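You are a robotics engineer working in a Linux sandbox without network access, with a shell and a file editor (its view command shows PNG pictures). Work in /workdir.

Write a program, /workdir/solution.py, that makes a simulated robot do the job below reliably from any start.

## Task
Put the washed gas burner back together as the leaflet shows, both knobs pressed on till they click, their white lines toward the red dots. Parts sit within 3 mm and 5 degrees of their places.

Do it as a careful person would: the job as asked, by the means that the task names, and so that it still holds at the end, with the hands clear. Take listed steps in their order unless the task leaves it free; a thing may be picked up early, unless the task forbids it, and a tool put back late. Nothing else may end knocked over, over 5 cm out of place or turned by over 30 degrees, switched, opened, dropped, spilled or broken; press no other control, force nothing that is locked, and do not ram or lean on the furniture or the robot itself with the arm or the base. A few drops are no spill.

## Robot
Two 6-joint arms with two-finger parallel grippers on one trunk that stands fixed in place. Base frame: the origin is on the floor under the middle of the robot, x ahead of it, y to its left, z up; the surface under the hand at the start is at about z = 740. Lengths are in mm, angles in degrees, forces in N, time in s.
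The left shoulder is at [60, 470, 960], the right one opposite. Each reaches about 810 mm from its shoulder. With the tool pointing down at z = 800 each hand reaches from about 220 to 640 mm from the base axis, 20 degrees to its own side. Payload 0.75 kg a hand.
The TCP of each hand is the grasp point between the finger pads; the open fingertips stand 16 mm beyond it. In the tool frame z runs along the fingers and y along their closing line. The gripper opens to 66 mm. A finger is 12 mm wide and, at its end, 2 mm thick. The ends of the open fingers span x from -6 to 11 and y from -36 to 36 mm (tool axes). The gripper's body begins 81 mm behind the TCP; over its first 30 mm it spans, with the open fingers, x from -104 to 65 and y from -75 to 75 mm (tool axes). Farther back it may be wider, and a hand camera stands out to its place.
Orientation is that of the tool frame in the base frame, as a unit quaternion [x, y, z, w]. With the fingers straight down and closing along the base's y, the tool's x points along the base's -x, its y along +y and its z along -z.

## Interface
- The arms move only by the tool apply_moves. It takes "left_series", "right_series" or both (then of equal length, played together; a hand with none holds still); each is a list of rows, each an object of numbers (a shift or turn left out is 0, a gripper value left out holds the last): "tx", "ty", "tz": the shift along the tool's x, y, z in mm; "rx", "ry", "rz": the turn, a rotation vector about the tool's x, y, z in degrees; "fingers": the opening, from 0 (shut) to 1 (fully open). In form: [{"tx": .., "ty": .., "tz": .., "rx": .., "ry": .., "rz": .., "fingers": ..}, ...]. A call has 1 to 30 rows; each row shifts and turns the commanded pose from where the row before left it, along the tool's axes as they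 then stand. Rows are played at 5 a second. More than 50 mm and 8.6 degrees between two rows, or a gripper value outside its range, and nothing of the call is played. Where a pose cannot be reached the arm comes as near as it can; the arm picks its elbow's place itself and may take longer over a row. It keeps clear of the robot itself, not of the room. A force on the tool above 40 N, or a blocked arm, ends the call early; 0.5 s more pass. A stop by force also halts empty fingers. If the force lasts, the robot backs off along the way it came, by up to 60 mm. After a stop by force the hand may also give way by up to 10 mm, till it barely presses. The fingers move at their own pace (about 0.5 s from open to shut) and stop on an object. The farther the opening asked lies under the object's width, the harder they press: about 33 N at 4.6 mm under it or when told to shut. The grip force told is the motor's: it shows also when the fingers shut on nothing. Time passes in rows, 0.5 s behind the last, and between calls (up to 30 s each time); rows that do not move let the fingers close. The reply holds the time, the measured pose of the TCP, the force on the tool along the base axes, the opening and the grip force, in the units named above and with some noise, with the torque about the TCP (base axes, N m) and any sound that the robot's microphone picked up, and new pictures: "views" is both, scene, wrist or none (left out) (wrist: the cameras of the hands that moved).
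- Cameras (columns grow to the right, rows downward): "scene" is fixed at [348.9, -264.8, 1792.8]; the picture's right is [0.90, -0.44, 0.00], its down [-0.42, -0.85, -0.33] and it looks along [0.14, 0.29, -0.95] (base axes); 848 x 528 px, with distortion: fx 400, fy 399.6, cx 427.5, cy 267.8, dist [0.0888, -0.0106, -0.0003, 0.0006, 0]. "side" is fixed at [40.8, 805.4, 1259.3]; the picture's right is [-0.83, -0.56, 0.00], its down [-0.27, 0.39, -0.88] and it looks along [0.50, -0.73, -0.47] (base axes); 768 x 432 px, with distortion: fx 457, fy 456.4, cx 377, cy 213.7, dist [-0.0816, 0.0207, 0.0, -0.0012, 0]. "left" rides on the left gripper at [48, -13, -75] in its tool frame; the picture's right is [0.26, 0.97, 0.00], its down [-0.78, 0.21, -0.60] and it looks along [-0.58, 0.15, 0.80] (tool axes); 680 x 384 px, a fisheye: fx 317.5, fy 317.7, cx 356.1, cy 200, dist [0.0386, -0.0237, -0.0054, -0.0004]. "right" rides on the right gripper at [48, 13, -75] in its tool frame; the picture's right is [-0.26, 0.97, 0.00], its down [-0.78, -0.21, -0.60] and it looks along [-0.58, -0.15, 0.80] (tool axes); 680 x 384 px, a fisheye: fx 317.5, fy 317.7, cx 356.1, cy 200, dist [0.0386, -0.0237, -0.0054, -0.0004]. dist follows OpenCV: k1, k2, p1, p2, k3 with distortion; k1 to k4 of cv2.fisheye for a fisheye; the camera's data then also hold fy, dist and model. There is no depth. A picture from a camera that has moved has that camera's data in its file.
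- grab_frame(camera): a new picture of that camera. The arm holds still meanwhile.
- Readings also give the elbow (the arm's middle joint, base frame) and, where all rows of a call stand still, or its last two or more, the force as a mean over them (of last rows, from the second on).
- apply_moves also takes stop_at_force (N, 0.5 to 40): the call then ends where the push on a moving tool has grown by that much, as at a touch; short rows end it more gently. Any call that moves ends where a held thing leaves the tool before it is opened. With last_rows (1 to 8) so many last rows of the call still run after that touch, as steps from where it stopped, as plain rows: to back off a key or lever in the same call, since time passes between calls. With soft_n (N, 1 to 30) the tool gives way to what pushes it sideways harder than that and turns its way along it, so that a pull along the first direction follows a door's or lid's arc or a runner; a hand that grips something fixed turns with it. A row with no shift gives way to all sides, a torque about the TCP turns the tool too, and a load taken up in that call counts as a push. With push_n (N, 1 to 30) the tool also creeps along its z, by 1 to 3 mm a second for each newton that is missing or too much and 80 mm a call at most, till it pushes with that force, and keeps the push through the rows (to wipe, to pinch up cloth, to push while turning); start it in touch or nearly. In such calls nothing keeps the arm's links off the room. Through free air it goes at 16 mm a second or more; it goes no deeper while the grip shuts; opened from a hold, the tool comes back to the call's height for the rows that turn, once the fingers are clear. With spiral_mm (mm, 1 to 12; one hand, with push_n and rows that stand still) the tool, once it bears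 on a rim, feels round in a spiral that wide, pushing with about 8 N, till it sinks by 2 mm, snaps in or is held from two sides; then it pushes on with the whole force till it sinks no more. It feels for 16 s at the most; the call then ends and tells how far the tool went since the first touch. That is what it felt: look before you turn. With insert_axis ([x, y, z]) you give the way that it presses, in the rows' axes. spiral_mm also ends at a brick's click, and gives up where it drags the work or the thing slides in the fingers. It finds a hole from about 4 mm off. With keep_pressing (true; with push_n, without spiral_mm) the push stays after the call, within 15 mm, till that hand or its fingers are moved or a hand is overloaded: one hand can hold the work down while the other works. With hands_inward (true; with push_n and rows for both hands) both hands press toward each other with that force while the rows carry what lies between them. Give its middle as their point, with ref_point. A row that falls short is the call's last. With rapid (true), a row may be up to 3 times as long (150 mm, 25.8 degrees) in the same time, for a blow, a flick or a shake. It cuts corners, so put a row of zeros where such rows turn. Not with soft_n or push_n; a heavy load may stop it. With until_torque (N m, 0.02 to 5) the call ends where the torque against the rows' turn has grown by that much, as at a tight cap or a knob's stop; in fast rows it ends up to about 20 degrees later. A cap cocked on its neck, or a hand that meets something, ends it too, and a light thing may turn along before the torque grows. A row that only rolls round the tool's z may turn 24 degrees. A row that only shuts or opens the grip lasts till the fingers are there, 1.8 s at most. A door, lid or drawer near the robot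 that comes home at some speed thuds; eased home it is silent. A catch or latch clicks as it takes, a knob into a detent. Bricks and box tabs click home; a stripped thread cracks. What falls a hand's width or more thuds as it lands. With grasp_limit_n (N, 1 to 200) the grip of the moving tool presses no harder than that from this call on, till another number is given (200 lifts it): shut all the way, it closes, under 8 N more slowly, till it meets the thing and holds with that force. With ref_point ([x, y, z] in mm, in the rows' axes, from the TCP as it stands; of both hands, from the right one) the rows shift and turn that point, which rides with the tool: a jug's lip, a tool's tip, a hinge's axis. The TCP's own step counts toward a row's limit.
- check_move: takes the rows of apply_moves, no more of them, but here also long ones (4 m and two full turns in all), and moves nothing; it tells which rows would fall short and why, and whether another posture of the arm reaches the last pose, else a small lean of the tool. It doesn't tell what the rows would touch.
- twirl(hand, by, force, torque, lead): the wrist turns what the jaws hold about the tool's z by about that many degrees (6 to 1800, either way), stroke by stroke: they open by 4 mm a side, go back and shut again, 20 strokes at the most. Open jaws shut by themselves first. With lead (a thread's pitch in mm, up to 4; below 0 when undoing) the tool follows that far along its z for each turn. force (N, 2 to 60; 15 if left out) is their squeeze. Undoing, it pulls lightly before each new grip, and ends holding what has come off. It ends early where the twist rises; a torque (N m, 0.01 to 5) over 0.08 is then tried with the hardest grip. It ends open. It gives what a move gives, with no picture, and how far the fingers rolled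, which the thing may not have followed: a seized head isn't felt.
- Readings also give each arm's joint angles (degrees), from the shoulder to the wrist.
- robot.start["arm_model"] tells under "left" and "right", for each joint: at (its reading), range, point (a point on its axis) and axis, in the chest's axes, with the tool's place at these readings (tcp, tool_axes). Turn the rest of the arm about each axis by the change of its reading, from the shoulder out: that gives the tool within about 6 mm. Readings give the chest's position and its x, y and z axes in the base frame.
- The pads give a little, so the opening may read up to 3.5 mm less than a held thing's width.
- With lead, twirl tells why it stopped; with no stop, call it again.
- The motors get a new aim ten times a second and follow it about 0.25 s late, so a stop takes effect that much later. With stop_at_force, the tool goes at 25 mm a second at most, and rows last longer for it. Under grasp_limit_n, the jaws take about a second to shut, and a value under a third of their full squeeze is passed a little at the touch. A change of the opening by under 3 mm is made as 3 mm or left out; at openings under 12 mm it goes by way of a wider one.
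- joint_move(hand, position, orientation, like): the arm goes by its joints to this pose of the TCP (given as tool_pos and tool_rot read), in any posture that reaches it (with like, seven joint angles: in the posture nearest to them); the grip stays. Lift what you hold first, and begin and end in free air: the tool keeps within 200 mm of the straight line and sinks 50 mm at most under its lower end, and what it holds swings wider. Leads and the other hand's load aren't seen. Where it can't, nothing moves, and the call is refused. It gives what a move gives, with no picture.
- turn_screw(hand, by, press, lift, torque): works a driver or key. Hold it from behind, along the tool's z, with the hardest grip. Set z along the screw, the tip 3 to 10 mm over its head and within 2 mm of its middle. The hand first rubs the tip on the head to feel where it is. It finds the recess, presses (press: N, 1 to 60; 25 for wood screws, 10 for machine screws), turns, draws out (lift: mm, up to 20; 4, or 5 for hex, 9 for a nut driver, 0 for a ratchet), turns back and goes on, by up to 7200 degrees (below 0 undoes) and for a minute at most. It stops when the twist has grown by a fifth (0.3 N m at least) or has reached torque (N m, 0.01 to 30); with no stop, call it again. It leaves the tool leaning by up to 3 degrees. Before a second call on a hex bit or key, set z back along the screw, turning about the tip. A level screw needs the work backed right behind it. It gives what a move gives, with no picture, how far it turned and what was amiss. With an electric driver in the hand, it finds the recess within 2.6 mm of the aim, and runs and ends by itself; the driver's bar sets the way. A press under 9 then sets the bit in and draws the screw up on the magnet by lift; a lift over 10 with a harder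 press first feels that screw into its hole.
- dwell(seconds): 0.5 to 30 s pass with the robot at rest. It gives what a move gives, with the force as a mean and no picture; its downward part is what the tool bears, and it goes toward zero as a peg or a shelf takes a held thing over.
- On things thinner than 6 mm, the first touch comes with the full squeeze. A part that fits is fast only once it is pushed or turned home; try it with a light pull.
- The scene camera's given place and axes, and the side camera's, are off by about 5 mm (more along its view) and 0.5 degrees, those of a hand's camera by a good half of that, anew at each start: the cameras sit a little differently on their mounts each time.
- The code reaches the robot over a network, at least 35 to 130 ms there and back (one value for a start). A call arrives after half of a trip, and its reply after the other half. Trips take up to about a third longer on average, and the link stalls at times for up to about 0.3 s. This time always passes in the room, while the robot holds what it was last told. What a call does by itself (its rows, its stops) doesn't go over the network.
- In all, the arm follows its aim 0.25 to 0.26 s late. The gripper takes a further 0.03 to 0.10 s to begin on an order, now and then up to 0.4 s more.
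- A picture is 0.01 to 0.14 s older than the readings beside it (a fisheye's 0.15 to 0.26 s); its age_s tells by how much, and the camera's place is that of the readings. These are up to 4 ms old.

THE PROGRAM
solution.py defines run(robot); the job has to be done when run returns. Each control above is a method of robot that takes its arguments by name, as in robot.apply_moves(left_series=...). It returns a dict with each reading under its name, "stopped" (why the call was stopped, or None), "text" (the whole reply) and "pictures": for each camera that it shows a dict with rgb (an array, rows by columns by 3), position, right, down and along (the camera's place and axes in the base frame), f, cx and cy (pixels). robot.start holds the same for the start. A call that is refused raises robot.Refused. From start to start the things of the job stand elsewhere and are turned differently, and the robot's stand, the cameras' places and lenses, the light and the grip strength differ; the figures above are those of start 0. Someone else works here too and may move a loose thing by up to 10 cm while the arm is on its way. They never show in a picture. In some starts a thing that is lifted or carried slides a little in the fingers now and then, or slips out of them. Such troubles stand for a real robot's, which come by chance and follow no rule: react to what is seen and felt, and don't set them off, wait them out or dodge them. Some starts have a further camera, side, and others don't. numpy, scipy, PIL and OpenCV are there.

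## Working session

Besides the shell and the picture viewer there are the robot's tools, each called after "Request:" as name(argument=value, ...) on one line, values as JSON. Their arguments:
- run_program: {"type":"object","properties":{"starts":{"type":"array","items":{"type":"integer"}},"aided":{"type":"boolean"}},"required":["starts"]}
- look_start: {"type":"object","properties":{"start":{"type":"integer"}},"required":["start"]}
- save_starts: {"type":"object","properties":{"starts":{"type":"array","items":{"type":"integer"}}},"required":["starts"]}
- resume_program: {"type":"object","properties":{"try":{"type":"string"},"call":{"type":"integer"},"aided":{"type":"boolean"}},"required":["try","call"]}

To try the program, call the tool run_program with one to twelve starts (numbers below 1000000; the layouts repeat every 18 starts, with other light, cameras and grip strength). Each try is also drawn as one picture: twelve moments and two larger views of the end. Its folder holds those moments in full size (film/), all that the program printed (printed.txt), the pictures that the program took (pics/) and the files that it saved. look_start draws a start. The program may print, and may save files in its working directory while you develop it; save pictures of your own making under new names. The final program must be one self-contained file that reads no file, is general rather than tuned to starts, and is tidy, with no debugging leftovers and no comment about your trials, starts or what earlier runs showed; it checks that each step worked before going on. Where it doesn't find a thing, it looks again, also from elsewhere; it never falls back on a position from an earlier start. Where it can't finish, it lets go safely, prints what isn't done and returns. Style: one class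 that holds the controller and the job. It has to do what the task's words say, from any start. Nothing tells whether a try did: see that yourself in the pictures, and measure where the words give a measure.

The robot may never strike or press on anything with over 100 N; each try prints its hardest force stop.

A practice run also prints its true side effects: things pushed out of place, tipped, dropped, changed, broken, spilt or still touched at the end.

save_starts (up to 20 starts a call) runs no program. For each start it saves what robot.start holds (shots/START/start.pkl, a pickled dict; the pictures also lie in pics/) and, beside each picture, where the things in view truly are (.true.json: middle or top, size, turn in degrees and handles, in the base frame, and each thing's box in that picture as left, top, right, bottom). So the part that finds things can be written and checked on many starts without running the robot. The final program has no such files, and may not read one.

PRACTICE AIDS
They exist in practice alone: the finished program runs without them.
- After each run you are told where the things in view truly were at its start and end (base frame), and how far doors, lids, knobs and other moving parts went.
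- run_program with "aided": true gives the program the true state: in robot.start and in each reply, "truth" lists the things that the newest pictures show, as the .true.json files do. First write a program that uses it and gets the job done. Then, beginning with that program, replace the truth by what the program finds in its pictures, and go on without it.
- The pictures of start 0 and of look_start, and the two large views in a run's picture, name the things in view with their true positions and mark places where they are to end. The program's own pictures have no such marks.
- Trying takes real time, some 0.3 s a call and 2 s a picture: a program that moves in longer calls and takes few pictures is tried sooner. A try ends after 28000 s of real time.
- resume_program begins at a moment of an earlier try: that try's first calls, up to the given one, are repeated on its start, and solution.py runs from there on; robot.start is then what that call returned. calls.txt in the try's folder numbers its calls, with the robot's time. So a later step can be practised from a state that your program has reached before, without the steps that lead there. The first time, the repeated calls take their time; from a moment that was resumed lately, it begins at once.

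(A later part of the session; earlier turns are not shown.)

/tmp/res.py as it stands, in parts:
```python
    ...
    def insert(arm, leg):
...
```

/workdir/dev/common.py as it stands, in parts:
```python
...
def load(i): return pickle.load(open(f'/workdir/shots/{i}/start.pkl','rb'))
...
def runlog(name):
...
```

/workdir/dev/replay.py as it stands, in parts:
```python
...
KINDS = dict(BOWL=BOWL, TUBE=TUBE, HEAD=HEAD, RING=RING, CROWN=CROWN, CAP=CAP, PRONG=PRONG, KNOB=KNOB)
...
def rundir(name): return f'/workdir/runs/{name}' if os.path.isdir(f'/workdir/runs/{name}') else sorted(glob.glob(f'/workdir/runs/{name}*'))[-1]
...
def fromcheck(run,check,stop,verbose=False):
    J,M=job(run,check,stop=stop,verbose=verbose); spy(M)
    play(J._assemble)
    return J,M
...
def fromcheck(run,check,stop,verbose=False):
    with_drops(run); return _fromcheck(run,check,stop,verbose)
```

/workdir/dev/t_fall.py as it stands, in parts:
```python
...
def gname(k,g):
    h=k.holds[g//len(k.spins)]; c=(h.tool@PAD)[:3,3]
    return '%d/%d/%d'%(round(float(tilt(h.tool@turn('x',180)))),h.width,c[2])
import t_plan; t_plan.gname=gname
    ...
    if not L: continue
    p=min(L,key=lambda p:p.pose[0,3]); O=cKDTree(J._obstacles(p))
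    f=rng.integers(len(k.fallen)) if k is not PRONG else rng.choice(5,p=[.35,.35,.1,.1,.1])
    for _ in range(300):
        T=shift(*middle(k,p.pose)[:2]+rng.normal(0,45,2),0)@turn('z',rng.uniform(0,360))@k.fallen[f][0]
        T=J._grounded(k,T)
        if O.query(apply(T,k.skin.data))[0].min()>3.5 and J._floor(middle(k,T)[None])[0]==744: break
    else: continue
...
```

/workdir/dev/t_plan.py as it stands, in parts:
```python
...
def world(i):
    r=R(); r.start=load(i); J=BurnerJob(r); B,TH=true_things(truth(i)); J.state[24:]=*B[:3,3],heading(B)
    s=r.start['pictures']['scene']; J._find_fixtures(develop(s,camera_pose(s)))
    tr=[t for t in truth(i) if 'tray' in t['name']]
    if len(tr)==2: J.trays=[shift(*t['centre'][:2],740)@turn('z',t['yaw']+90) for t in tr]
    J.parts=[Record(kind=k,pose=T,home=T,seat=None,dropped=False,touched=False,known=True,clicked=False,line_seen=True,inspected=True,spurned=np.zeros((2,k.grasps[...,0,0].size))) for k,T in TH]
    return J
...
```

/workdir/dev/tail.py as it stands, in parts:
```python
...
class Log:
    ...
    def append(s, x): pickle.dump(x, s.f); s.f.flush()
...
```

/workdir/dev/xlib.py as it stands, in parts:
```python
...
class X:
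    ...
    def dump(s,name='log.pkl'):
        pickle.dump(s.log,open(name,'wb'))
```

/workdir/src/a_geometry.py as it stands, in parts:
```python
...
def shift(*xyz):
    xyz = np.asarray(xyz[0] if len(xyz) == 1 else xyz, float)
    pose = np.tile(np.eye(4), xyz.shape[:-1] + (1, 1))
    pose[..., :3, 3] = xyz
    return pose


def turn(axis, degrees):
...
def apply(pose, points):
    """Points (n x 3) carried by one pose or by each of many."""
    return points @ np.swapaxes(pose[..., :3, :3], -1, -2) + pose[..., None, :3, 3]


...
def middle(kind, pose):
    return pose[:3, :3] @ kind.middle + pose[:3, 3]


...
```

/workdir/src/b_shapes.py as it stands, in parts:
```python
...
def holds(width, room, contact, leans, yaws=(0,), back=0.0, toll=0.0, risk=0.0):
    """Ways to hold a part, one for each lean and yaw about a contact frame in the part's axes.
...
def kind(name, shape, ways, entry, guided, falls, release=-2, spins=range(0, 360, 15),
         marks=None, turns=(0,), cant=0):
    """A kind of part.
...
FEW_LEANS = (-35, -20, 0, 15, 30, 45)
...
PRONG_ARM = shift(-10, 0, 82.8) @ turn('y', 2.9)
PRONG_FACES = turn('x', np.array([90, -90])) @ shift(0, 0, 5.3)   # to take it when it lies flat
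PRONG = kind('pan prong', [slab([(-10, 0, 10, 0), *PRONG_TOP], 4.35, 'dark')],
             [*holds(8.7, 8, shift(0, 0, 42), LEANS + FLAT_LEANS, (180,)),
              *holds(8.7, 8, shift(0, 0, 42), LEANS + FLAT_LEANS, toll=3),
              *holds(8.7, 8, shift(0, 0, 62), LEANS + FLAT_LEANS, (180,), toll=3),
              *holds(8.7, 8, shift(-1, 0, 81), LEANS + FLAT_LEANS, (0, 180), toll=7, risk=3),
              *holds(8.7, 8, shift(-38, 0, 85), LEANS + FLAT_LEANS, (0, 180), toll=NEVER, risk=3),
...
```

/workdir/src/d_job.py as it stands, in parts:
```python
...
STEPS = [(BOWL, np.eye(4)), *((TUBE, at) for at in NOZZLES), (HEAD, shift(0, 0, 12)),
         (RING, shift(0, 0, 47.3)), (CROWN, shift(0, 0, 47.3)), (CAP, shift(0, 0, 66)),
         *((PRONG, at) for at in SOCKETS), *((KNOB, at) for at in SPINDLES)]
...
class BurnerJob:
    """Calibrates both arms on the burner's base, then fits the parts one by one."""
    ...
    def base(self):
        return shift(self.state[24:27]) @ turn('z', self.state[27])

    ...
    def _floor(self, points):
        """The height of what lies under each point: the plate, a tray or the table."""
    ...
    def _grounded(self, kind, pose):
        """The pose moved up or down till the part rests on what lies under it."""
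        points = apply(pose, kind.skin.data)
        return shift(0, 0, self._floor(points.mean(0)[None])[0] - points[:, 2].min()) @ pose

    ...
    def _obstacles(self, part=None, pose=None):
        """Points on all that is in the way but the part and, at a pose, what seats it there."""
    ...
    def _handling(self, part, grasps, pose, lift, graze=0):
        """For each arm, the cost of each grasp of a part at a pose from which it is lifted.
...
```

```bash
cd /workdir/dev; sed -e 's/rng.normal(0,45,2)/rng.normal(0,60,2)/' -e 's/>3.5 and J._floor(middle(k,T)\[None\])\[0\]==744/>2.5/' -e "s#return '%d/%d/%d'%(round(float(tilt(h.tool@turn('x',180)))),h.width,c\[2\])#return '%d/%d/%d'%(round(float(tilt(h.tool@turn('x',180)))),h.width,c[2])#" -e 's/p=min(L,key=lambda p:p.pose\[0,3\]); O=/p=L[rng.integers(len(L))]; O=/' t_fall.py > t_fall2.py; (time python t_fall2.py PRONG:45 1 > /tmp/f1.txt) 2>&1 | grep real & python t_fall2.py PRONG:45 2 > /tmp/f2.txt; wait; cat /tmp/f1.txt /tmp/f2.txt | cut -c1-150 | sort -k5,5
```

```text
real	1m3.053s
1 PRONG 7 tilt 177 at [ 467. -198.] axis 145 gap 24 (15.7)R180/8/10>L35/8/81 1s
1 PRONG 7 tilt 177 at [ 648. -277.] axis -40 gap 11 (16.9)R150/8/10>L35/8/81 0s
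14 PRONG 9 tilt 177 at [567. -90.] axis 43 gap 10 (6.5)R150/8/10>L10/8/42 1s
3 PRONG 10 tilt 177 at [ 547. -272.] axis -59 gap 4 (6.1)R180/8/10>L20/8/42 1s
5 PRONG 8 tilt 177 at [ 519. -211.] axis 54 gap 29 (8.2)R180/8/10>L38/20/40 1s
10 PRONG 9 tilt 60 at [ 540. -385.] axis 13 gap 18 (20.1)R75/8/42>L10/8/85>R120/8/10>L44/20/40 1s
11 PRONG 7 tilt 60 at [ 723. -180.] axis -80 gap 4 FAIL 0s
14 PRONG 10 tilt 60 at [ 606. -175.] axis 179 gap 3 (13.3)R35/8/81>L75/20/40 1s
17 PRONG 9 tilt 60 at [ 690. -374.] axis 146 gap 29 (21.1)R20/8/42>L75/8/85>R150/8/10>L44/20/40 1s
2 PRONG 10 tilt 60 at [ 691. -353.] axis 167 gap 5 (13.0)R35/8/62>L120/8/10>R44/20/40 1s
4 PRONG 8 tilt 60 at [ 587. -203.] axis 100 gap 9 (19.1)R62/8/81>L120/8/10>R28/8/42 1s
5 PRONG 7 tilt 60 at [ 532. -286.] axis 90 gap 10 (12.3)R75/8/62>L150/8/10>R44/20/40 1s
6 PRONG 8 tilt 60 at [ 526. -284.] axis -113 gap 5 (10.5)R48/8/62>L120/8/10>R0/8/42 1s
8 PRONG 9 tilt 60 at [ 586. -244.] axis 5 gap 4 (23.2)R110/8/42>L35/8/85>R120/8/10>L38/20/40 1s
9 PRONG 10 tilt 60 at [ 619. -370.] axis -150 gap 14 (12.6)R48/8/62>L120/8/10>R38/20/40 1s
0 PRONG 7 tilt 90 at [ 456. -183.] axis -2 gap 20 (20.1)R90/20/59>L120/8/10>R50/20/40 1s
0 PRONG 9 tilt 90 at [ 644. -487.] axis 103 gap 40 (24.1)R90/11/84>L44/20/40 1s
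0 PRONG 9 tilt 90 at [ 729. -302.] axis 126 gap 4 FAIL 0s
1 PRONG 10 tilt 90 at [535. -54.] axis 144 gap 4 (56.8)R89/13/84>L20/8/42 1s
1 PRONG 7 tilt 90 at [ 635. -136.] axis -160 gap 4 FAIL 0s
1 PRONG 8 tilt 90 at [ 425. -221.] axis 82 gap 36 (16.4)R90/20/8>L10/8/42 1s
1 PRONG 8 tilt 90 at [ 658. -131.] axis 130 gap 4 (76.8)R92/11/84>L180/8/10>R20/8/42 1s
10 PRONG 7 tilt 90 at [ 412. -224.] axis 140 gap 4 (26.3)R90/16/83>L120/8/10>R38/20/40 1s
10 PRONG 7 tilt 90 at [ 663. -413.] axis 165 gap 4 (24.5)R75/20/46>L120/8/10>R38/20/40 1s
10 PRONG 8 tilt 90 at [ 402. -314.] axis -60 gap 38 (8.7)R120/8/10>L38/20/40 1s
10 PRONG 8 tilt 90 at [ 452. -383.] axis -168 gap 11 (16.8)R90/20/59>L120/8/10>R0/8/42 1s
11 PRONG 10 tilt 90 at [ 859. -222.] axis 17 gap 76 FAIL 0s
12 PRONG 7 tilt 90 at [ 456. -203.] axis -133 gap 17 (19.7)R75/20/59>L120/8/10>R44/20/40 1s
12 PRONG 9 tilt 90 at [ 609. -166.] axis -83 gap 3 FAIL 0s
13 PRONG 10 tilt 90 at [ 556. -507.] axis -7 gap 4 (19.0)R89/13/84>L28/8/42 1s
13 PRONG 10 tilt 90 at [ 655. -346.] axis 170 gap 4 (20.1)R75/20/33>L10/8/62 1s
13 PRONG 8 tilt 90 at [ 413. -326.] axis -17 gap 50 (17.1)R90/20/59>L120/8/10>R0/8/42 1s
14 PRONG 7 tilt 90 at [ 481. -111.] axis -170 gap 19 (19.5)R75/20/59>L120/8/10>R44/20/40 1s
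14 PRONG 9 tilt 90 at [ 623. -176.] axis -2 gap 3 FAIL 0s
14 PRONG 9 tilt 90 at [ 660. -251.] axis -47 gap 7 (20.4)R89/13/84>L20/8/42 1s
15 PRONG 10 tilt 90 at [ 606. -292.] axis 80 gap 4 (36.2)R90/11/84>L20/8/42 1s
15 PRONG 8 tilt 90 at [ 501. -209.] axis 11 gap 9 (18.0)R105/20/8>L20/8/42 1s
15 PRONG 8 tilt 90 at [419. -62.] axis -98 gap 3 (13.3)R75/8/85>L180/8/10>R20/8/42 18s
16 PRONG 10 tilt 90 at [ 423. -268.] axis 146 gap 36 (14.8)R90/20/8>L20/8/42 1s
16 PRONG 10 tilt 90 at [ 754. -243.] axis -102 gap 80 FAIL 0s
16 PRONG 7 tilt 90 at [ 461. -419.] axis -28 gap 14 (19.3)R90/20/59>L120/8/10>R44/20/40 1s
16 PRONG 8 tilt 90 at [ 636. -380.] axis -70 gap 3 (13.9)R90/8/62>L180/8/10>R20/8/42 1s
16 PRONG 8 tilt 90 at [455. -94.] axis -70 gap 4 (20.0)R75/20/33>L20/8/62 1s
17 PRONG 10 tilt 90 at [ 628. -506.] axis 138 gap 4 (15.9)R75/20/8>L20/8/42 1s
17 PRONG 7 tilt 90 at [ 368. -264.] axis -11 gap 22 (18.9)R90/20/59>L120/8/10>R38/20/40 1s
17 PRONG 7 tilt 90 at [ 421. -384.] axis 71 gap 22 (19.4)R90/20/59>L120/8/10>R38/20/40 1s
17 PRONG 7 tilt 90 at [ 453. -333.] axis -57 gap 17 (25.8)R89/13/84>L120/8/10>R38/20/40 1s
17 PRONG 7 tilt 90 at [ 513. -295.] axis 95 gap 10 (30.9)R89/11/84>L150/8/10>R38/20/40 1s
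2 PRONG 10 tilt 90 at [ 658. -370.] axis -4 gap 3 (9.1)R110/8/85>L28/8/42 1s
2 PRONG 10 tilt 90 at [ 710. -243.] axis 78 gap 5 FAIL 0s
2 PRONG 7 tilt 90 at [ 581. -303.] axis -137 gap 6 (20.5)R45/20/59 0s
2 PRONG 8 tilt 90 at [ 715. -249.] axis -53 gap 4 FAIL 0s
2 PRONG 9 tilt 90 at [ 569. -336.] axis 131 gap 7 (26.9)R90/20/20>L42/8/62>R120/8/10>L50/20/40 1s
3 PRONG 10 tilt 90 at [ 579. -122.] axis -151 gap 4 FAIL 0s
3 PRONG 8 tilt 90 at [ 444. -364.] axis 172 gap 12 (18.5)R90/20/59>L120/8/10>R10/8/42 1s
3 PRONG 8 tilt 90 at [ 604. -217.] axis 73 gap 4 FAIL 0s
3 PRONG 9 tilt 90 at [ 544. -180.] axis -157 gap 8 (27.0)R75/20/20>L48/8/62>R120/8/10>L44/20/40 1s
3 PRONG 9 tilt 90 at [ 603. -335.] axis -26 gap 4 (33.9)R89/16/83>L75/8/42>R180/8/10>L44/20/40 1s
4 PRONG 10 tilt 90 at [ 559. -283.] axis 98 gap 3 (16.6)R90/20/20>L0/8/62 1s
4 PRONG 10 tilt 90 at [ 724. -219.] axis 54 gap 6 (71.5)R125/20/20>L0/8/42 1s
4 PRONG 8 tilt 90 at [ 504. -218.] axis 43 gap 7 (16.4)R105/20/8>L10/8/42 1s
5 PRONG 10 tilt 90 at [ 588. -208.] axis 157 gap 7 (19.8)R89/16/83>L28/8/42 1s
5 PRONG 10 tilt 90 at [ 665. -309.] axis -129 gap 3 (26.1)R60/20/20>L62/20/57 1s
5 PRONG 10 tilt 90 at [ 666. -371.] axis 26 gap 4 (25.5)R105/20/59>L150/8/10>R44/20/40 1s
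5 PRONG 10 tilt 90 at [ 691. -272.] axis 29 gap 4 (27.0)R120/20/59>L62/20/33 1s
5 PRONG 7 tilt 90 at [ 462. -310.] axis 100 gap 45 (20.2)R105/20/59>L180/8/10>R38/20/40 1s
5 PRONG 7 tilt 90 at [ 543. -260.] axis -63 gap 16 (23.4)R105/20/46>L150/8/10>R44/20/40 1s
5 PRONG 7 tilt 90 at [ 667. -248.] axis 14 gap 4 FAIL 0s
5 PRONG 7 tilt 90 at [ 715. -397.] axis -136 gap 4 (21.7)R45/20/59>L120/8/10>R38/20/40 1s
5 PRONG 7 tilt 90 at [647. -82.] axis -8 gap 24 FAIL 0s
6 PRONG 7 tilt 90 at [ 545. -179.] axis 172 gap 4 FAIL 0s
6 PRONG 7 tilt 90 at [ 613. -310.] axis 15 gap 4 (79.5)R90/20/20>L54/8/85>R56/20/40 1s
6 PRONG 8 tilt 90 at [ 677. -319.] axis -162 gap 8 (21.0)R75/20/46>L120/8/10>R0/8/42 1s
6 PRONG 9 tilt 90 at [ 553. -290.] axis 94 gap 5 (30.7)R60/20/8>L62/20/57>R120/8/10>L44/20/40 1s
6 PRONG 9 tilt 90 at [ 652. -297.] axis 132 gap 4 (30.5)R75/20/20>L48/8/62>R120/8/10>L44/20/40 1s
7 PRONG 10 tilt 90 at [515. -59.] axis 60 gap 4 (30.2)R90/20/8>L20/8/42 1s
7 PRONG 8 tilt 90 at [ 541. -150.] axis 171 gap 3 FAIL 0s
7 PRONG 9 tilt 90 at [ 719. -224.] axis 7 gap 42 (46.5)R135/20/59>L20/8/81 1s
8 PRONG 10 tilt 90 at [ 645. -199.] axis -103 gap 4 (24.6)R89/16/83>L28/8/42 1s
8 PRONG 7 tilt 90 at [ 447. -282.] axis 61 gap 26 (20.3)R105/20/59>L150/8/10>R44/20/40 1s
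8 PRONG 7 tilt 90 at [ 545. -149.] axis -171 gap 7 (52.0)R90/20/59>L150/8/10>R44/20/40 1s
8 PRONG 8 tilt 90 at [ 503. -271.] axis -9 gap 14 (9.6)R120/8/10>L38/20/40 1s
8 PRONG 8 tilt 90 at [ 661. -316.] axis 48 gap 9 (20.8)R120/20/46>L90/8/85>R20/8/42 1s
8 PRONG 9 tilt 90 at [ 621. -269.] axis -14 gap 4 (34.3)R89/13/84>L35/8/62>R120/8/10>L38/20/40 17s
8 PRONG 9 tilt 90 at [548. -95.] axis 114 gap 4 FAIL 0s
9 PRONG 7 tilt 90 at [ 693. -260.] axis 63 gap 25 FAIL 0s
9 PRONG 8 tilt 90 at [ 421. -363.] axis -179 gap 35 (17.0)R90/20/59>L120/8/10>R0/8/42 1s
9 PRONG 9 tilt 90 at [ 590. -226.] axis 161 gap 4 (31.6)R90/13/84>L44/20/33 0s
9 PRONG 9 tilt 90 at [ 599. -197.] axis 51 gap 4 (28.5)R105/20/46>L35/8/85>R120/8/10>L44/20/40 1s
9 PRONG 9 tilt 90 at [ 675. -427.] axis -161 gap 13 (19.6)R60/20/8>L44/20/40 0s
```

```bash
cd /workdir/dev; cat > /tmp/p2.py <<'E'
import sys; sys.path.insert(0,'/workdir/dev')
from t_plan import *
import lib, pickle, os
def cases(n,seed):
    rng=np.random.default_rng(seed); k=PRONG; W={}
    for rep in range(n):
        i=rng.integers(18)
        if i not in W: W[i]=world(i)
        J=W[i]
        for p in J.parts: p.pose,p.seat=p.home,None
        step=10
        mine=[p for p in J.parts if p.kind is k]; p=mine[rng.integers(len(mine))]
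        for kk,seat in STEPS[:step]:
            L=[q for q in J.parts if q.kind is kk and q.seat is None and q is not p]
            if L: L[0].seat=seat; L[0].pose=J.base@seat
        O=cKDTree(J._obstacles(p)); f=rng.choice(5,p=[.4,.4,.1,.05,.05])
        for _ in range(300):
            T=shift(*middle(k,p.pose)[:2]+rng.normal(0,50,2),0)@turn('z',rng.uniform(0,360))@k.fallen[f][0]
            T=J._grounded(k,T); P=apply(T,k.skin.data)
            fl=J._floor(P)
            if O.query(P)[0].min()>2.5 and fl.max()==fl.min()<800: break
        else: continue
        p.pose=T
        yield i,J,p
def extra(rolls,leans,twists=(0,)):
    ways=[]
    for face in PRONG_FACES:
        for roll,tw in product(rolls,twists):
            for z in (8,20,33,46,59): ways+=holds(20,4.5,shift(0,0,z)@face@turn('y',roll)@turn('z',tw),leans,(90,270))
            for x in (12,24,36): ways+=holds(18.8-.215*x,4.5,PRONG_ARM@shift(-x,0,0)@face@turn('x',roll)@turn('z',tw),leans,(0,180))
    return kind('x',PRONG.shape,ways,1,1,[],spins=[0])
if __name__=='__main__':
    V=dict(lean=extra((0,),(-50,55)),roll15=extra((-15,15),FEW_LEANS),roll25=extra((-25,25),FEW_LEANS),tw=extra((0,),FEW_LEANS,(-18,18)))
    n=bad=0
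    for i,J,p in cases(int(sys.argv[1]),int(sys.argv[2])):
        n+=1; c=J._handling(p,PRONG.grasps,p.pose,35,3).min()
        if c>25:
            bad+=c==np.inf; out={}
            for name,K in V.items():
                p.kind=K; out[name]=round(float(J._handling(p,K.grasps,p.pose,35,3).min())); p.kind=PRONG if 1 else 0
                if 0: pass
            print(i,middle(PRONG,p.pose).round(),round(c,1),out,flush=True)
    print(n,bad)
E
sed -i "s/out\[name\]=round(float(J._handling(p,K.grasps,p.pose,35,3).min())); p.kind=PRONG if 1 else 0/out[name]=float(np.round(J._handling(p,K.grasps,p.pose,35,3).min())); p.kind=PRONG/" /tmp/p2.py; python /tmp/p2.py 100 1 > /tmp/f1.txt & python /tmp/p2.py 100 2 > /tmp/f2.txt; wait; cat /tmp/f1.txt /tmp/f2.txt
```

```text
16 [ 659. -100.  744.] inf {'lean': inf, 'roll15': inf, 'roll25': inf, 'tw': inf}
4 [686. -27. 744.] inf {'lean': inf, 'roll15': inf, 'roll25': inf, 'tw': inf}
2 [ 709. -207.  744.] inf {'lean': inf, 'roll15': inf, 'roll25': inf, 'tw': inf}
2 [ 773. -229.  744.] inf {'lean': inf, 'roll15': inf, 'roll25': inf, 'tw': inf}
11 [ 773. -146.  744.] inf {'lean': inf, 'roll15': inf, 'roll25': inf, 'tw': inf}
7 [ 709. -207.  744.] inf {'lean': inf, 'roll15': inf, 'roll25': inf, 'tw': 3.0}
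7 [ 717. -138.  744.] inf {'lean': inf, 'roll15': inf, 'roll25': inf, 'tw': inf}
14 [681. -89. 744.] inf {'lean': inf, 'roll15': inf, 'roll25': inf, 'tw': inf}
100 8
1 [ 710. -145.  744.] inf {'lean': inf, 'roll15': inf, 'roll25': inf, 'tw': 15.0}
14 [ 733. -142.  752.] inf {'lean': inf, 'roll15': inf, 'roll25': inf, 'tw': inf}
11 [723. -54. 744.] inf {'lean': inf, 'roll15': inf, 'roll25': inf, 'tw': inf}
16 [ 685. -158.  752.] inf {'lean': inf, 'roll15': 36.0, 'roll25': 55.0, 'tw': 41.0}
11 [ 780. -254.  744.] inf {'lean': inf, 'roll15': inf, 'roll25': inf, 'tw': inf}
100 5
```

```bash
cd /workdir; dev/n 021_start195 125 206 | grep -v "measure\|creep" | cut -c1-150 | head -50; echo ...; dev/n 021_start195 687 770 | grep -v "measure\|creep" | cut -c1-150 | head -70; cd dev; ./x <<'E'
L=runlog('021_start195')
for n in (130,135,140,200,695,700,760):
    while not L[n][2].get('truth'): n+=1
    print(n,[(t['name'][:5],t['centre'],t['tilt']) for t in L[n][2]['truth'] if t['name'] in(('mixer tube',) if n<600 else ('pan prong',))])
E
```

```text
 125 287 TESTDROP mixer tube [646.96 353.2 862.25] 15.88
 126 289 !! ['heard: thud']
 126 289 SETBACK test drop
 128 293 tray 1.00 128 [-1.58 -1.57]
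 128 293 sought mixer tube True 0.93 [706.04 265.15 748.72] [-0.95 0.31 -0. ]
 130 300 tray 0.48 133 [-1.7 -5.56]
 130 300 tray 0.49 134 [-1.72 -5.71]
 132 307 sought mixer tube False 0.68 [703.94 262.67 749.26] [-0.96 0.29 0. ]
 134 314 tray 0.64 152 [-0.05 -0.29]
 134 314 tray 0.66 154 [ 0.31 50.96]
 134 314 sought mixer tube False 0.68 [703.94 262.67 749.26] [-0.96 0.29 0. ]
 141 344 tray 0.27 94 [-20.96 0.2 ]
 141 344 tray 0.27 93 [-21.01 7.79]
 141 344 sought mixer tube False 0.68 [703.94 262.67 749.26] [-0.96 0.29 0. ]
 143 350 tray 0.00 44 [-0. -0.]
 143 350 tray 0.16 93 [-54.03 34.1 ]
 143 350 sought mixer tube True 0.94 [706.52 264.96 748.71] [-0.94 0.35 -0. ]
 145 357 tray 0.62 143 [0.11 1.28]
 145 357 tray 0.62 145 [ 0.44 51.29]
 145 357 sought mixer tube False 0.68 [706.52 264.96 748.71] [-0.94 0.35 -0. ]
 148 370 tray 1.00 117 [-4.11 4.25]
 148 370 sought mixer tube False 0.68 [706.52 264.96 748.71] [-0.94 0.35 -0. ]
 150 378 tray 1.00 138 [6.45 3.29]
 150 378 sought mixer tube False 0.68 [706.52 264.96 748.71] [-0.94 0.35 -0. ]
 152 387 tray 0.98 171 [-4.13 -1.34]
 152 387 sought mixer tube False 0.68 [706.52 264.96 748.71] [-0.94 0.35 -0. ]
 154 394 tray 0.86 201 [-0.24 -2.53]
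 154 394 sought mixer tube False 0.68 [706.52 264.96 748.71] [-0.94 0.35 -0. ]
 156 401 tray 0.98 128 [ 1.21 -2.36]
 156 401 sought mixer tube False 0.68 [706.52 264.96 748.71] [-0.94 0.35 -0. ]
 158 409 tray 1.00 183 [2.08 4.57]
 158 409 sought mixer tube False 0.68 [706.52 264.96 748.71] [-0.94 0.35 -0. ]
 160 415 tray 1.00 218 [-0.45 -2.16]
 160 415 sought mixer tube False 0.68 [706.52 264.96 748.71] [-0.94 0.35 -0. ]
 162 422 tray 1.00 181 [-0.15 -2.73]
 162 422 sought mixer tube True 0.82 [705.94 267.34 748.69] [-0.94 0.35 -0. ]
 165 436 tray 0.64 153 [-0.78 0.46]
 165 436 tray 0.65 153 [-0.44 47.8 ]
 165 436 sought mixer tube False 0.68 [705.94 267.34 748.69] [-0.94 0.35 -0. ]
 168 449 tray 1.00 150 [2.94 5.57]
 168 449 sought mixer tube False 0.68 [705.94 267.34 748.69] [-0.94 0.35 -0. ]
 170 456 tray 1.00 139 [-0.78 -2.88]
 170 456 sought mixer tube False 0.68 [705.94 267.34 748.69] [-0.94 0.35 -0. ]
 172 467 tray 0.97 168 [-0.17 -0.68]
 172 467 sought mixer tube True 0.79 [707.93 265.66 748.76] [-0.94 0.35 -0. ]
 175 482 tray 0.61 137 [-3.23 4.18]
 175 482 tray 0.61 137 [-2.88 48.75]
 175 482 sought mixer tube False 0.68 [707.93 265.66 748.76] [-0.94 0.35 -0. ]
 178 496 tray 0.95 131 [-7.41 3.05]
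 178 496 sought mixer tube False 0.68 [707.93 265.66 748.76] [-0.94 0.35 -0. ]
...
 687 1670 TESTDROP pan prong [ 550.47 -267.89 881.99] 11.74
 688 1671 SETBACK test drop
 690 1674 tray 0.99 256 [0.5 0.88]
 690 1674 sought pan prong False 0.68 [ 550.47 -267.89 787.78] [0.09 0.18 0.98]
 697 1735 tray 1.00 217 [-0.16 -0.24]
 697 1735 sought pan prong False 0.68 [ 550.47 -267.89 787.78] [0.09 0.18 0.98]
 699 1754 tray 0.92 125 [-0.21 1.47]
 699 1754 sought pan prong False 0.68 [ 550.47 -267.89 787.78] [0.09 0.18 0.98]
 704 1783 tray 1.00 178 [-1.71 0.51]
 704 1783 sought pan prong True 0.68 [422.98 195.81 785.16] [-0.06 0.02 -1. ]
 706 1800 tray 1.00 139 [-0.92 -0.84]
 706 1800 sought pan prong True 0.71 [479.15 194.99 752.02] [-0.87 -0.02 0.49]
 708 1820 tray 0.85 97 [1.96 0.32]
 708 1820 sought pan prong False 0.68 [479.15 194.99 752.02] [-0.87 -0.02 0.49]
 710 1841 tray 1.00 155 [-0.65 -0.62]
 710 1841 sought pan prong False 0.68 [479.15 194.99 752.02] [-0.87 -0.02 0.49]
 712 1856 tray 0.99 149 [-0.57 0.63]
 712 1856 sought pan prong False 0.68 [479.15 194.99 752.02] [-0.87 -0.02 0.49]
 714 1872 tray 1.00 145 [ 0.92 -1.11]
 714 1872 sought pan prong False 0.68 [479.15 194.99 752.02] [-0.87 -0.02 0.49]
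 716 1889 tray 1.00 202 [ 0.83 -0.42]
 716 1889 sought pan prong False 0.68 [479.15 194.99 752.02] [-0.87 -0.02 0.49]
 718 1906 tray 1.00 172 [1.46 1.48]
 718 1906 sought pan prong False 0.68 [479.15 194.99 752.02] [-0.87 -0.02 0.49]
 720 1922 tray 1.00 223 [-0.42 -0.29]
 720 1922 sought pan prong False 0.68 [479.15 194.99 752.02] [-0.87 -0.02 0.49]
 722 1938 tray 1.00 187 [ 0.02 -0.83]
 722 1938 sought pan prong False 0.68 [479.15 194.99 752.02] [-0.87 -0.02 0.49]
 724 1956 tray 0.70 209 [1.7 3.64]
 724 1956 sought pan prong True 0.69 [296.7 375.96 785.15] [ 0.01 0.06 -1. ]
 726 1973 tray 0.98 124 [-2. -3.01]
 726 1973 sought pan prong False 0.68 [296.7 375.96 785.15] [ 0.01 0.06 -1. ]
 728 1993 tray 1.00 200 [1.48 1.7 ]
 728 1993 sought pan prong False 0.68 [296.7 375.96 785.15] [ 0.01 0.06 -1. ]
 730 2010 tray 1.00 106 [-0.36 -1.42]
 730 2010 sought pan prong False 0.68 [296.7 375.96 785.15] [ 0.01 0.06 -1. ]
 732 2028 tray 0.88 112 [ 2.55 -2.29]
 732 2028 sought pan prong True 0.70 [202.81 20.56 785.18] [ 0.05 0.03 -1. ]
 734 2043 tray 0.97 66 [-1.9 1.88]
 734 2043 tray 0.95 66 [-1.9 1.89]
 734 2043 sought pan prong False 0.68 [202.81 20.56 785.18] [ 0.05 0.03 -1. ]
 736 2065 tray 0.71 121 [-5.21 -1.36]
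 736 2065 sought pan prong False 0.68 [202.81 20.56 785.18] [ 0.05 0.03 -1. ]
 738 2079 tray 1.00 39 [0.01 0.68]
 738 2079 tray 1.00 39 [0.01 0.68]
 738 2079 sought pan prong False 0.68 [202.81 20.56 785.18] [ 0.05 0.03 -1. ]
 744 2113 tray 0.98 150 [-1.62 1.16]
 744 2113 sought pan prong True 0.82 [376.78 -95.19 752. ] [ 0.87 -0.02 0.49]
 746 2132 tray 1.00 89 [-0.59 0.82]
 748 2137 sought pan prong False 0.68 [377.34 -94.01 751.95] [ 0.87 -0.01 0.49]
 750 2152 tray 1.00 100 [-0.38 -0.01]
 750 2152 sought pan prong False 0.68 [377.34 -94.01 751.95] [ 0.87 -0.01 0.49]
 752 2173 tray 1.00 164 [ 0.17 -0.46]
 752 2173 sought pan prong False 0.68 [377.34 -94.01 751.95] [ 0.87 -0.01 0.49]
 754 2189 tray 1.00 128 [ 0.25 -0.6 ]
 754 2189 sought pan prong False 0.68 [377.34 -94.01 751.95] [ 0.87 -0.01 0.49]
 756 2206 tray 1.00 148 [-0.68 0.91]
 756 2206 sought pan prong False 0.68 [377.34 -94.01 751.95] [ 0.87 -0.01 0.49]
 758 2222 tray 1.00 204 [ 0.5 -0.72]
 758 2222 sought pan prong False 0.68 [377.34 -94.01 751.95] [ 0.87 -0.01 0.49]
 760 2239 tray 1.00 137 [ 0.2 -0.5]
 760 2239 sought pan prong False 0.68 [377.34 -94.01 751.95] [ 0.87 -0.01 0.49]
 762 2257 tray 1.00 211 [-0.67 1.83]
 762 2257 sought pan prong False 0.68 [377.34 -94.01 751.95] [ 0.87 -0.01 0.49]
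 764 2273 tray 1.00 206 [-0.09 -1.12]
 764 2273 sought pan prong True 0.72 [ 385.67 -378.15 777.77] [1. 0. 0.]
 766 2290 tray 1.00 266 [0.31 1.36]
 766 2290 sought pan prong False 0.68 [ 385.67 -378.15 777.77] [1. 0. 0.]
 768 2311 tray 1.00 134 [ 0.17 -1.56]
 768 2311 sought pan prong False 0.68 [ 385.67 -378.15 777.77] [1. 0. 0.]
130 [('mixer', [411.0, 360.0, 755.0], 0), ('mixer', [694.0, 273.0, 750.0], 90)]
135 [('mixer', [411.0, 360.0, 755.0], 0), ('mixer', [694.0, 273.0, 750.0], 90)]
140 [('mixer', [411.0, 360.0, 755.0], 0), ('mixer', [694.0, 273.0, 750.0], 90)]
200 [('mixer', [411.0, 360.0, 755.0], 0), ('mixer', [694.0, 273.0, 750.0], 90)]
695 [('pan p', [519.0, 9.0, 856.0], 1), ('pan p', [567.0, -170.0, 790.0], 5), ('pan p', [415.0, 0.0, 856.0], 2), ('pan p', [548.0, -231.0, 755.0], 65)]
700 [('pan p', [519.0, 9.0, 856.0], 1), ('pan p', [567.0, -170.0, 790.0], 5), ('pan p', [415.0, 0.0, 856.0], 2), ('pan p', [548.0, -231.0, 755.0], 65)]
760 [('pan p', [519.0, 9.0, 856.0], 1), ('pan p', [567.0, -170.0, 790.0], 5), ('pan p', [415.0, 0.0, 856.0], 2), ('pan p', [548.0, -231.0, 755.0], 65)]
```

```bash
cd /workdir; Z=1.3 dev/p 021_start195 128 130 132 134 690 697
```

```text
(no output)
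```

View /workdir/v/f.png

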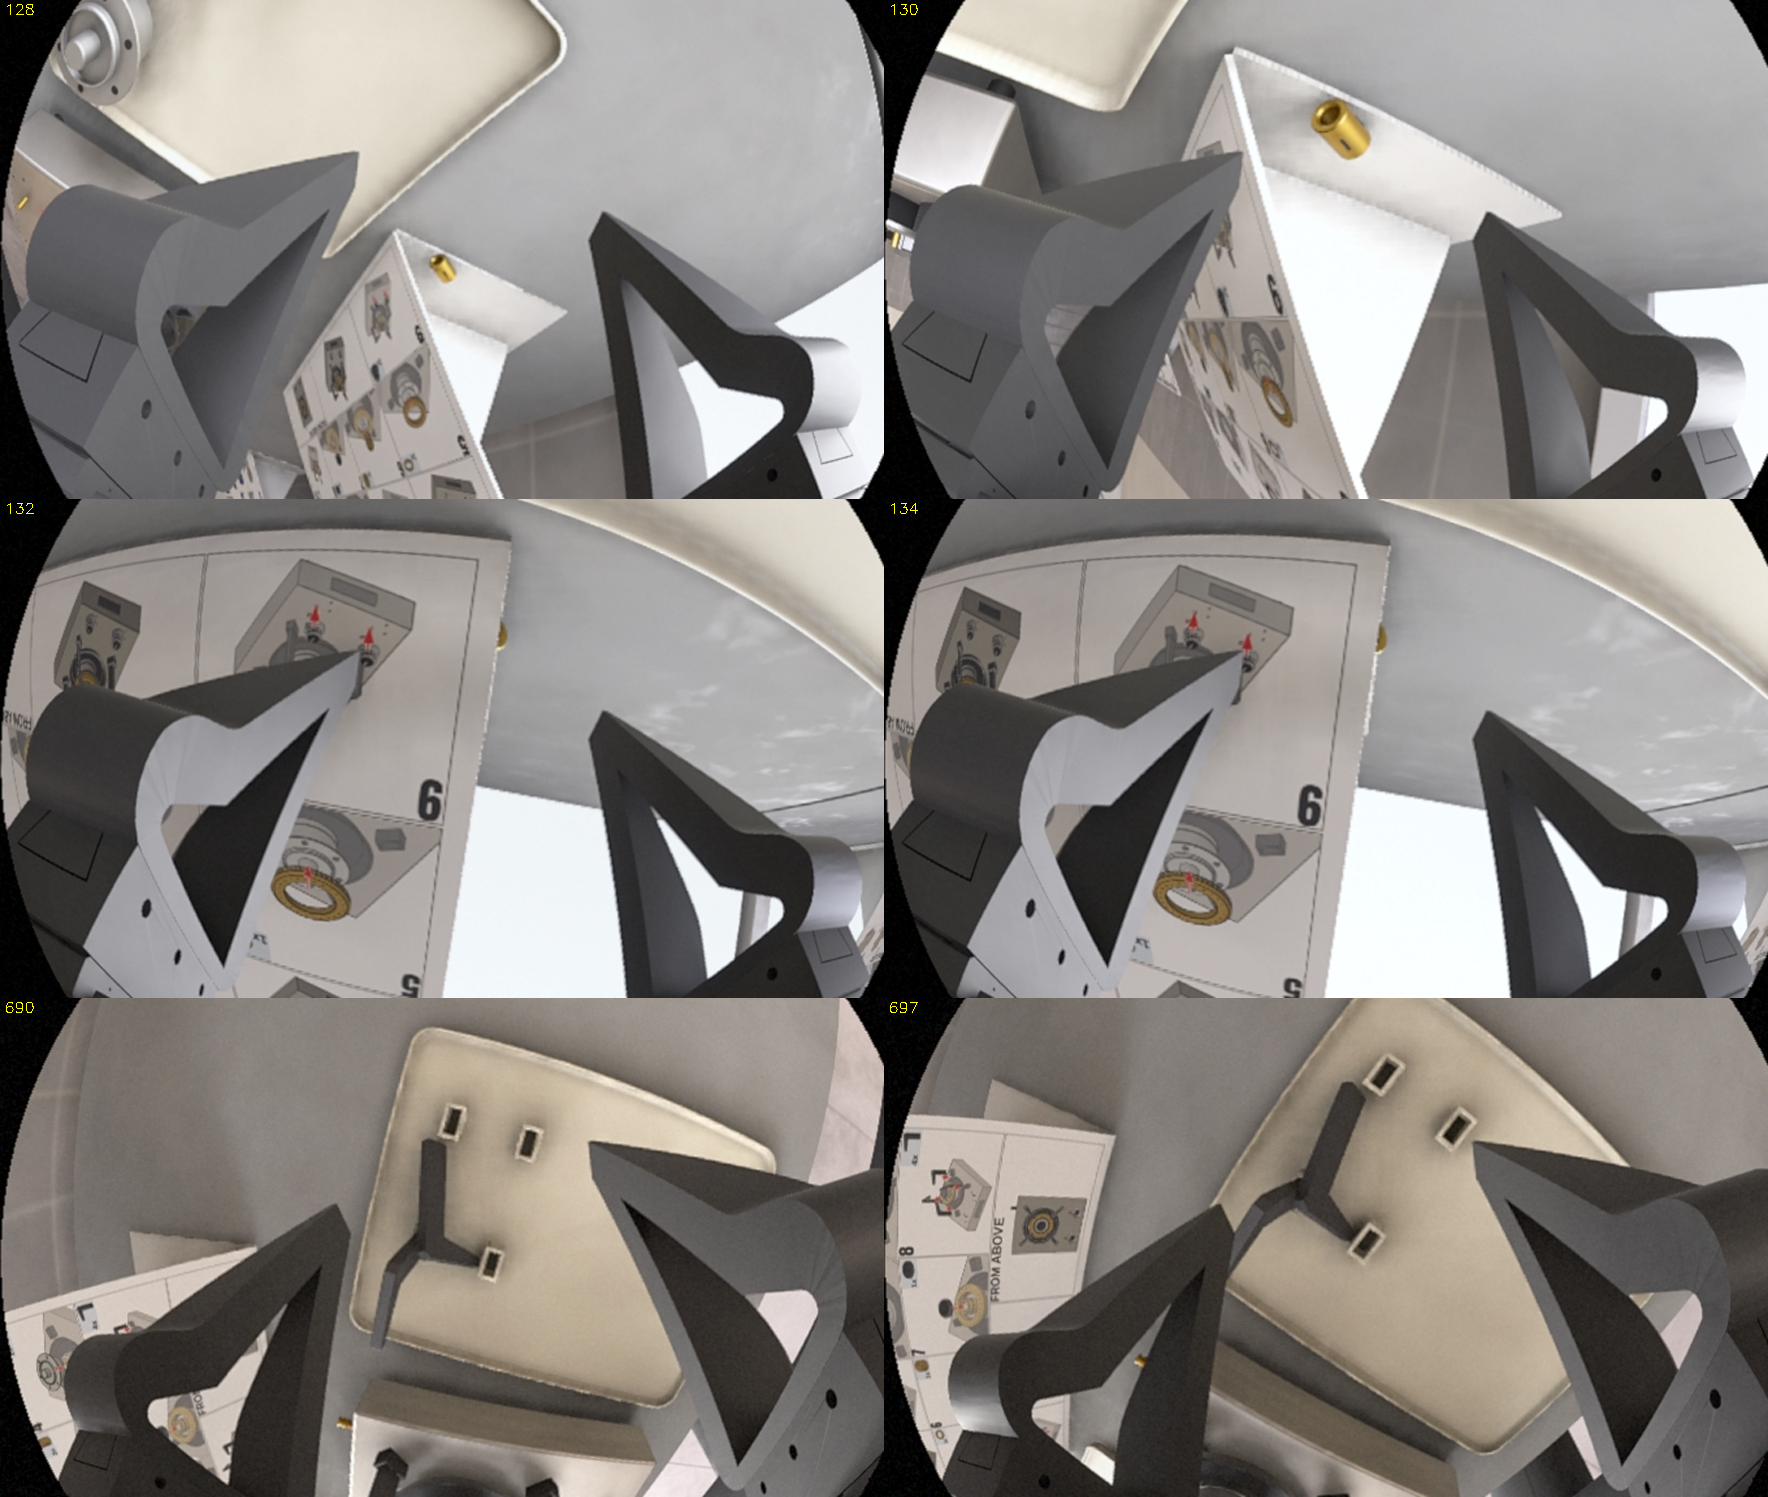

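```bash
cd /workdir/dev; cat > /tmp/p3.py <<'E'
import sys; sys.path.insert(0,'/workdir/dev')
from replay import *
import io
def freeze(d):
    class P(pickle.Pickler):
        def persistent_id(s, o):
            for n, k in KINDS.items():
                if o is k: return n
    f = io.BytesIO(); P(f).dump(d); return f.getvalue()
OUT=[]
os_=BurnerJob._seek
def seek(self,part,pictures,centre,extent):
    d={k:v for k,v in vars(self).items() if k!='robot'}; d['pass_tables']={}; d['views']=[]
    OUT.append(dict(n=self.robot.n,state=freeze((d,part,pictures,centre,extent)))); os_(self,part,pictures,centre,extent)
BurnerJob._seek=seek
ch=pickle.load(open(rundir('021_start195')+'/check.pkl','rb')); print({k:v[0] for k,v in ch.items()})
J,M=fromcheck('021_start195',8,700)
pickle.dump(OUT,open('/tmp/seek195.pkl','wb')); print([o['n'] for o in OUT])
E
SRC=src_v9 python /tmp/p3.py; cat t_seek.py drops.py | head -120; ls /tmp/*.pkl data/ -la | head -40
```

```text
{'prepared': 67, 0: 107, 1: 353, 2: 399, 3: 441, 4: 477, 5: 516, 6: 553, 7: 606, 8: 662}
ended: Done('end of log')
[690, 697, 699]
from drops import *
import sys
for run in R20[int(sys.argv[1])::2]:
    for d in drops(run):
        calls=[k for k in d.calls if 'scene' not in d.L[k][2]['pictures']]
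        if len(calls)>8: calls=calls[:3]+calls[3::max(1,len(calls)//5)]
        if d.kind not in (PRONG,): calls=calls[:2]
        out=[]; t=d.true; kind=d.kind
        def verdict(part):
            m=middle(kind,part.pose); tl=float(tilt(part.pose))
            ok=bool(t) and np.linalg.norm(m-t['centre'])<14 and (min(abs(tl-t['tilt']),abs(180-tl-t['tilt']) if kind is TUBE else 99)<14)
            return ('OK' if ok else 'FALSE')+'%.2f'%S[0] if part.known else '--'
        S=[0]; lib.say=lambda *a: S.__setitem__(0,a[3]) if a[0]=='sought' else None
        P=[]
        for k in calls:
            J,part=d.make(); pic=picture(J,d.L,k); P.append(pic)
            ray=(pic.pose@turn('x',18))[:3,2]; centre=(pic.pose[:3,3]+ray*(760-pic.pose[2,3])/ray[2])[:2]
            J._seek(part,[pic],centre,130); out.append(verdict(part))
        if len(d.calls)==2 and t:
            J,part=d.make(); J._seek(part,P,np.array(t['centre'][:2]),24); out.append('both:'+verdict(part))
        for k in [k for k in d.calls if 'scene' in d.L[k][2]['pictures']][:1]:
            J,part=d.make(); poses=J._sightings(part,picture(J,d.L,k),J.state[24:26],(300,WORK_WIDTH),3)
            out.append('scene:%s'%[round(np.linalg.norm(middle(kind,p)-t['centre'])) for p in poses])
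        print(run[9:],d.n,kind.name,t and t['tilt'],*out,flush=True)
"""Cases for the finder: (job at the checkpoint before a drop, dropped part, pictures after it, truth)."""
from replay import *
import re
TRUE={'knob':'gas knob'}
def notes(run): return [(int(l.split()[0]),l[11:].strip()) for l in open(rundir(run)+'/notes.txt') if l[:4].strip().isdigit()]
def picture(J,L,n):
    r=thawpics(L[n][2]); cam=list(r['pictures'])[0]
    if cam=='scene': return develop(r['pictures'][cam],J.scene_fix@camera_pose(r['pictures'][cam]))
    arm=J.arms[cam=='right']; J._read(arm,reading(L,n-1))
    pic=develop(r['pictures'][cam],J._tool(arm)@J._mount(arm)); mask_fingers(pic,J._mount(arm),arm.opening); pic.arm,pic.joints=arm,arm.joints
    return pic
def drops(run,kinds=None):
    L=runlog(run); N=notes(run); C=pickle.load(open(rundir(run)+'/check.pkl','rb'))
    for i,(n,t) in enumerate(N):
        m=re.match(r'TESTDROP (.*?) \[(.*?)\]',t)
        if not m: continue
        name=m.group(1); at=np.array(m.group(2).split(),float)
        kind=[k for k in KINDS.values() if k.name==name][0]
        if kinds and kind not in kinds: continue
        cn,b=max((v for v in C.values() if v[0]<=n),key=lambda v:v[0])
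        end=next((k for k,u in N[i+1:] if u.startswith(('MOVE','FAILED','checkpoint'))),len(L))
        def make(b=b,kind=kind,at=at):
            J=BurnerJob.__new__(BurnerJob); J.__dict__.update(thaw(b)); J.flaws=[]
            for a in J.arms: a.held=None
            part=min((p for p in J.parts if p.kind is kind and p.seat is None),key=lambda p:np.linalg.norm(middle(kind,p.pose)[:2]-at[:2]))
            part.pose=J._grounded(kind,shift(*(at-middle(kind,part.pose)))@part.pose); part.dropped=part.touched=True; part.known=False
            return J,part
        J,part=make()
        calls=[k for k in range(n+1,end+1) if k<len(L) and L[k][2].get('pictures')]
        true=None
        for k in calls:
            T=[t for t in (L[k][2].get('truth') or []) if t['name']==TRUE.get(name,name)]
            T=[t for t in T if all(np.linalg.norm(np.array(t['centre'])-middle(kind,p.pose))>14 or abs(t['tilt']-tilt(p.pose))>20 for p in J.parts if p is not part and p.kind is kind)]
            if T: true=min(T,key=lambda t:np.linalg.norm(np.array(t['centre'])-at)); break
        yield Record(run=run,n=n,kind=kind,at=at,make=make,calls=calls,true=true,L=L)
R20=['020_start%d'%s for s in (1,4,6,8,10,11,13,14,15,16)]
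-rw-r--r-- 1 agent agent 570424948 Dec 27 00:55 /tmp/ends.pkl
-rw-r--r-- 1 agent agent 322546929 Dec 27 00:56 /tmp/faces.pkl
-rw-r--r-- 1 agent agent  38649938 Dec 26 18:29 /tmp/fing.pkl
-rw-r--r-- 1 agent agent    971051 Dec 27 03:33 /tmp/held_a.pkl
-rw-r--r-- 1 agent agent    547284 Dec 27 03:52 /tmp/held_b.pkl
-rw-r--r-- 1 agent agent   4629246 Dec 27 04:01 /tmp/held_c.pkl
-rw-r--r-- 1 agent agent    455859 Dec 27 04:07 /tmp/held_d.pkl
-rw-r--r-- 1 agent agent    347985 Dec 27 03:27 /tmp/held_old.pkl
-rw-r--r-- 1 agent agent    237730 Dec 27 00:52 /tmp/seek0.pkl
-rw-r--r-- 1 agent agent    255705 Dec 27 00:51 /tmp/seek1.pkl
-rw-r--r-- 1 agent agent  29377113 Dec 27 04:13 /tmp/seek195.pkl

data/:
total 527400
drwxr-xr-x 2 agent agent     4096 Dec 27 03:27 .
drwxr-xr-x 3 agent agent     4096 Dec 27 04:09 ..
-rw-r--r-- 1 agent agent 33852200 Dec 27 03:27 020_start1.held
-rw-r--r-- 1 agent agent 12064327 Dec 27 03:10 020_start1.pkl
-rw-r--r-- 1 agent agent 28084034 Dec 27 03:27 020_start10.held
-rw-r--r-- 1 agent agent  8670883 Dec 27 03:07 020_start10.pkl
-rw-r--r-- 1 agent agent 28099163 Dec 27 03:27 020_start13.held
-rw-r--r-- 1 agent agent  9099036 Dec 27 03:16 020_start13.pkl
-rw-r--r-- 1 agent agent 33605670 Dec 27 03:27 020_start14.held
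-rw-r--r-- 1 agent agent  9512153 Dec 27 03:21 020_start14.pkl
-rw-r--r-- 1 agent agent 30799278 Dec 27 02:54 021_start180.held
-rw-r--r-- 1 agent agent 10062299 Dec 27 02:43 021_start180.pkl
-rw-r--r-- 1 agent agent 23374842 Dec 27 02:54 021_start182.held
-rw-r--r-- 1 agent agent  8153756 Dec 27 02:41 021_start182.pkl
-rw-r--r-- 1 agent agent 28586302 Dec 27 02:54 021_start183.held
-rw-r--r-- 1 agent agent  8536980 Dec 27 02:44 021_start183.pkl
-rw-r--r-- 1 agent agent 49143686 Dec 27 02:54 021_start184.held
-rw-r--r-- 1 agent agent 14426343 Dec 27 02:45 021_start184.pkl
-rw-r--r-- 1 agent agent 50904352 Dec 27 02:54 021_start185.held
-rw-r--r-- 1 agent agent 14774188 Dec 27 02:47 021_start185.pkl
-rw-r--r-- 1 agent agent 30830439 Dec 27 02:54 021_start187.held
-rw-r--r-- 1 agent agent  9317420 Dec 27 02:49 021_start187.pkl
-rw-r--r-- 1 agent agent 26667285 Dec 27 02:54 021_start189.held
-rw-r--r-- 1 agent agent  7876776 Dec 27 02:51 021_start189.pkl
-rw-r--r-- 1 agent agent 22160180 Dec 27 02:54 021_start192.held
-rw-r--r-- 1 agent agent  6586685 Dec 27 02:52 021_start192.pkl
```

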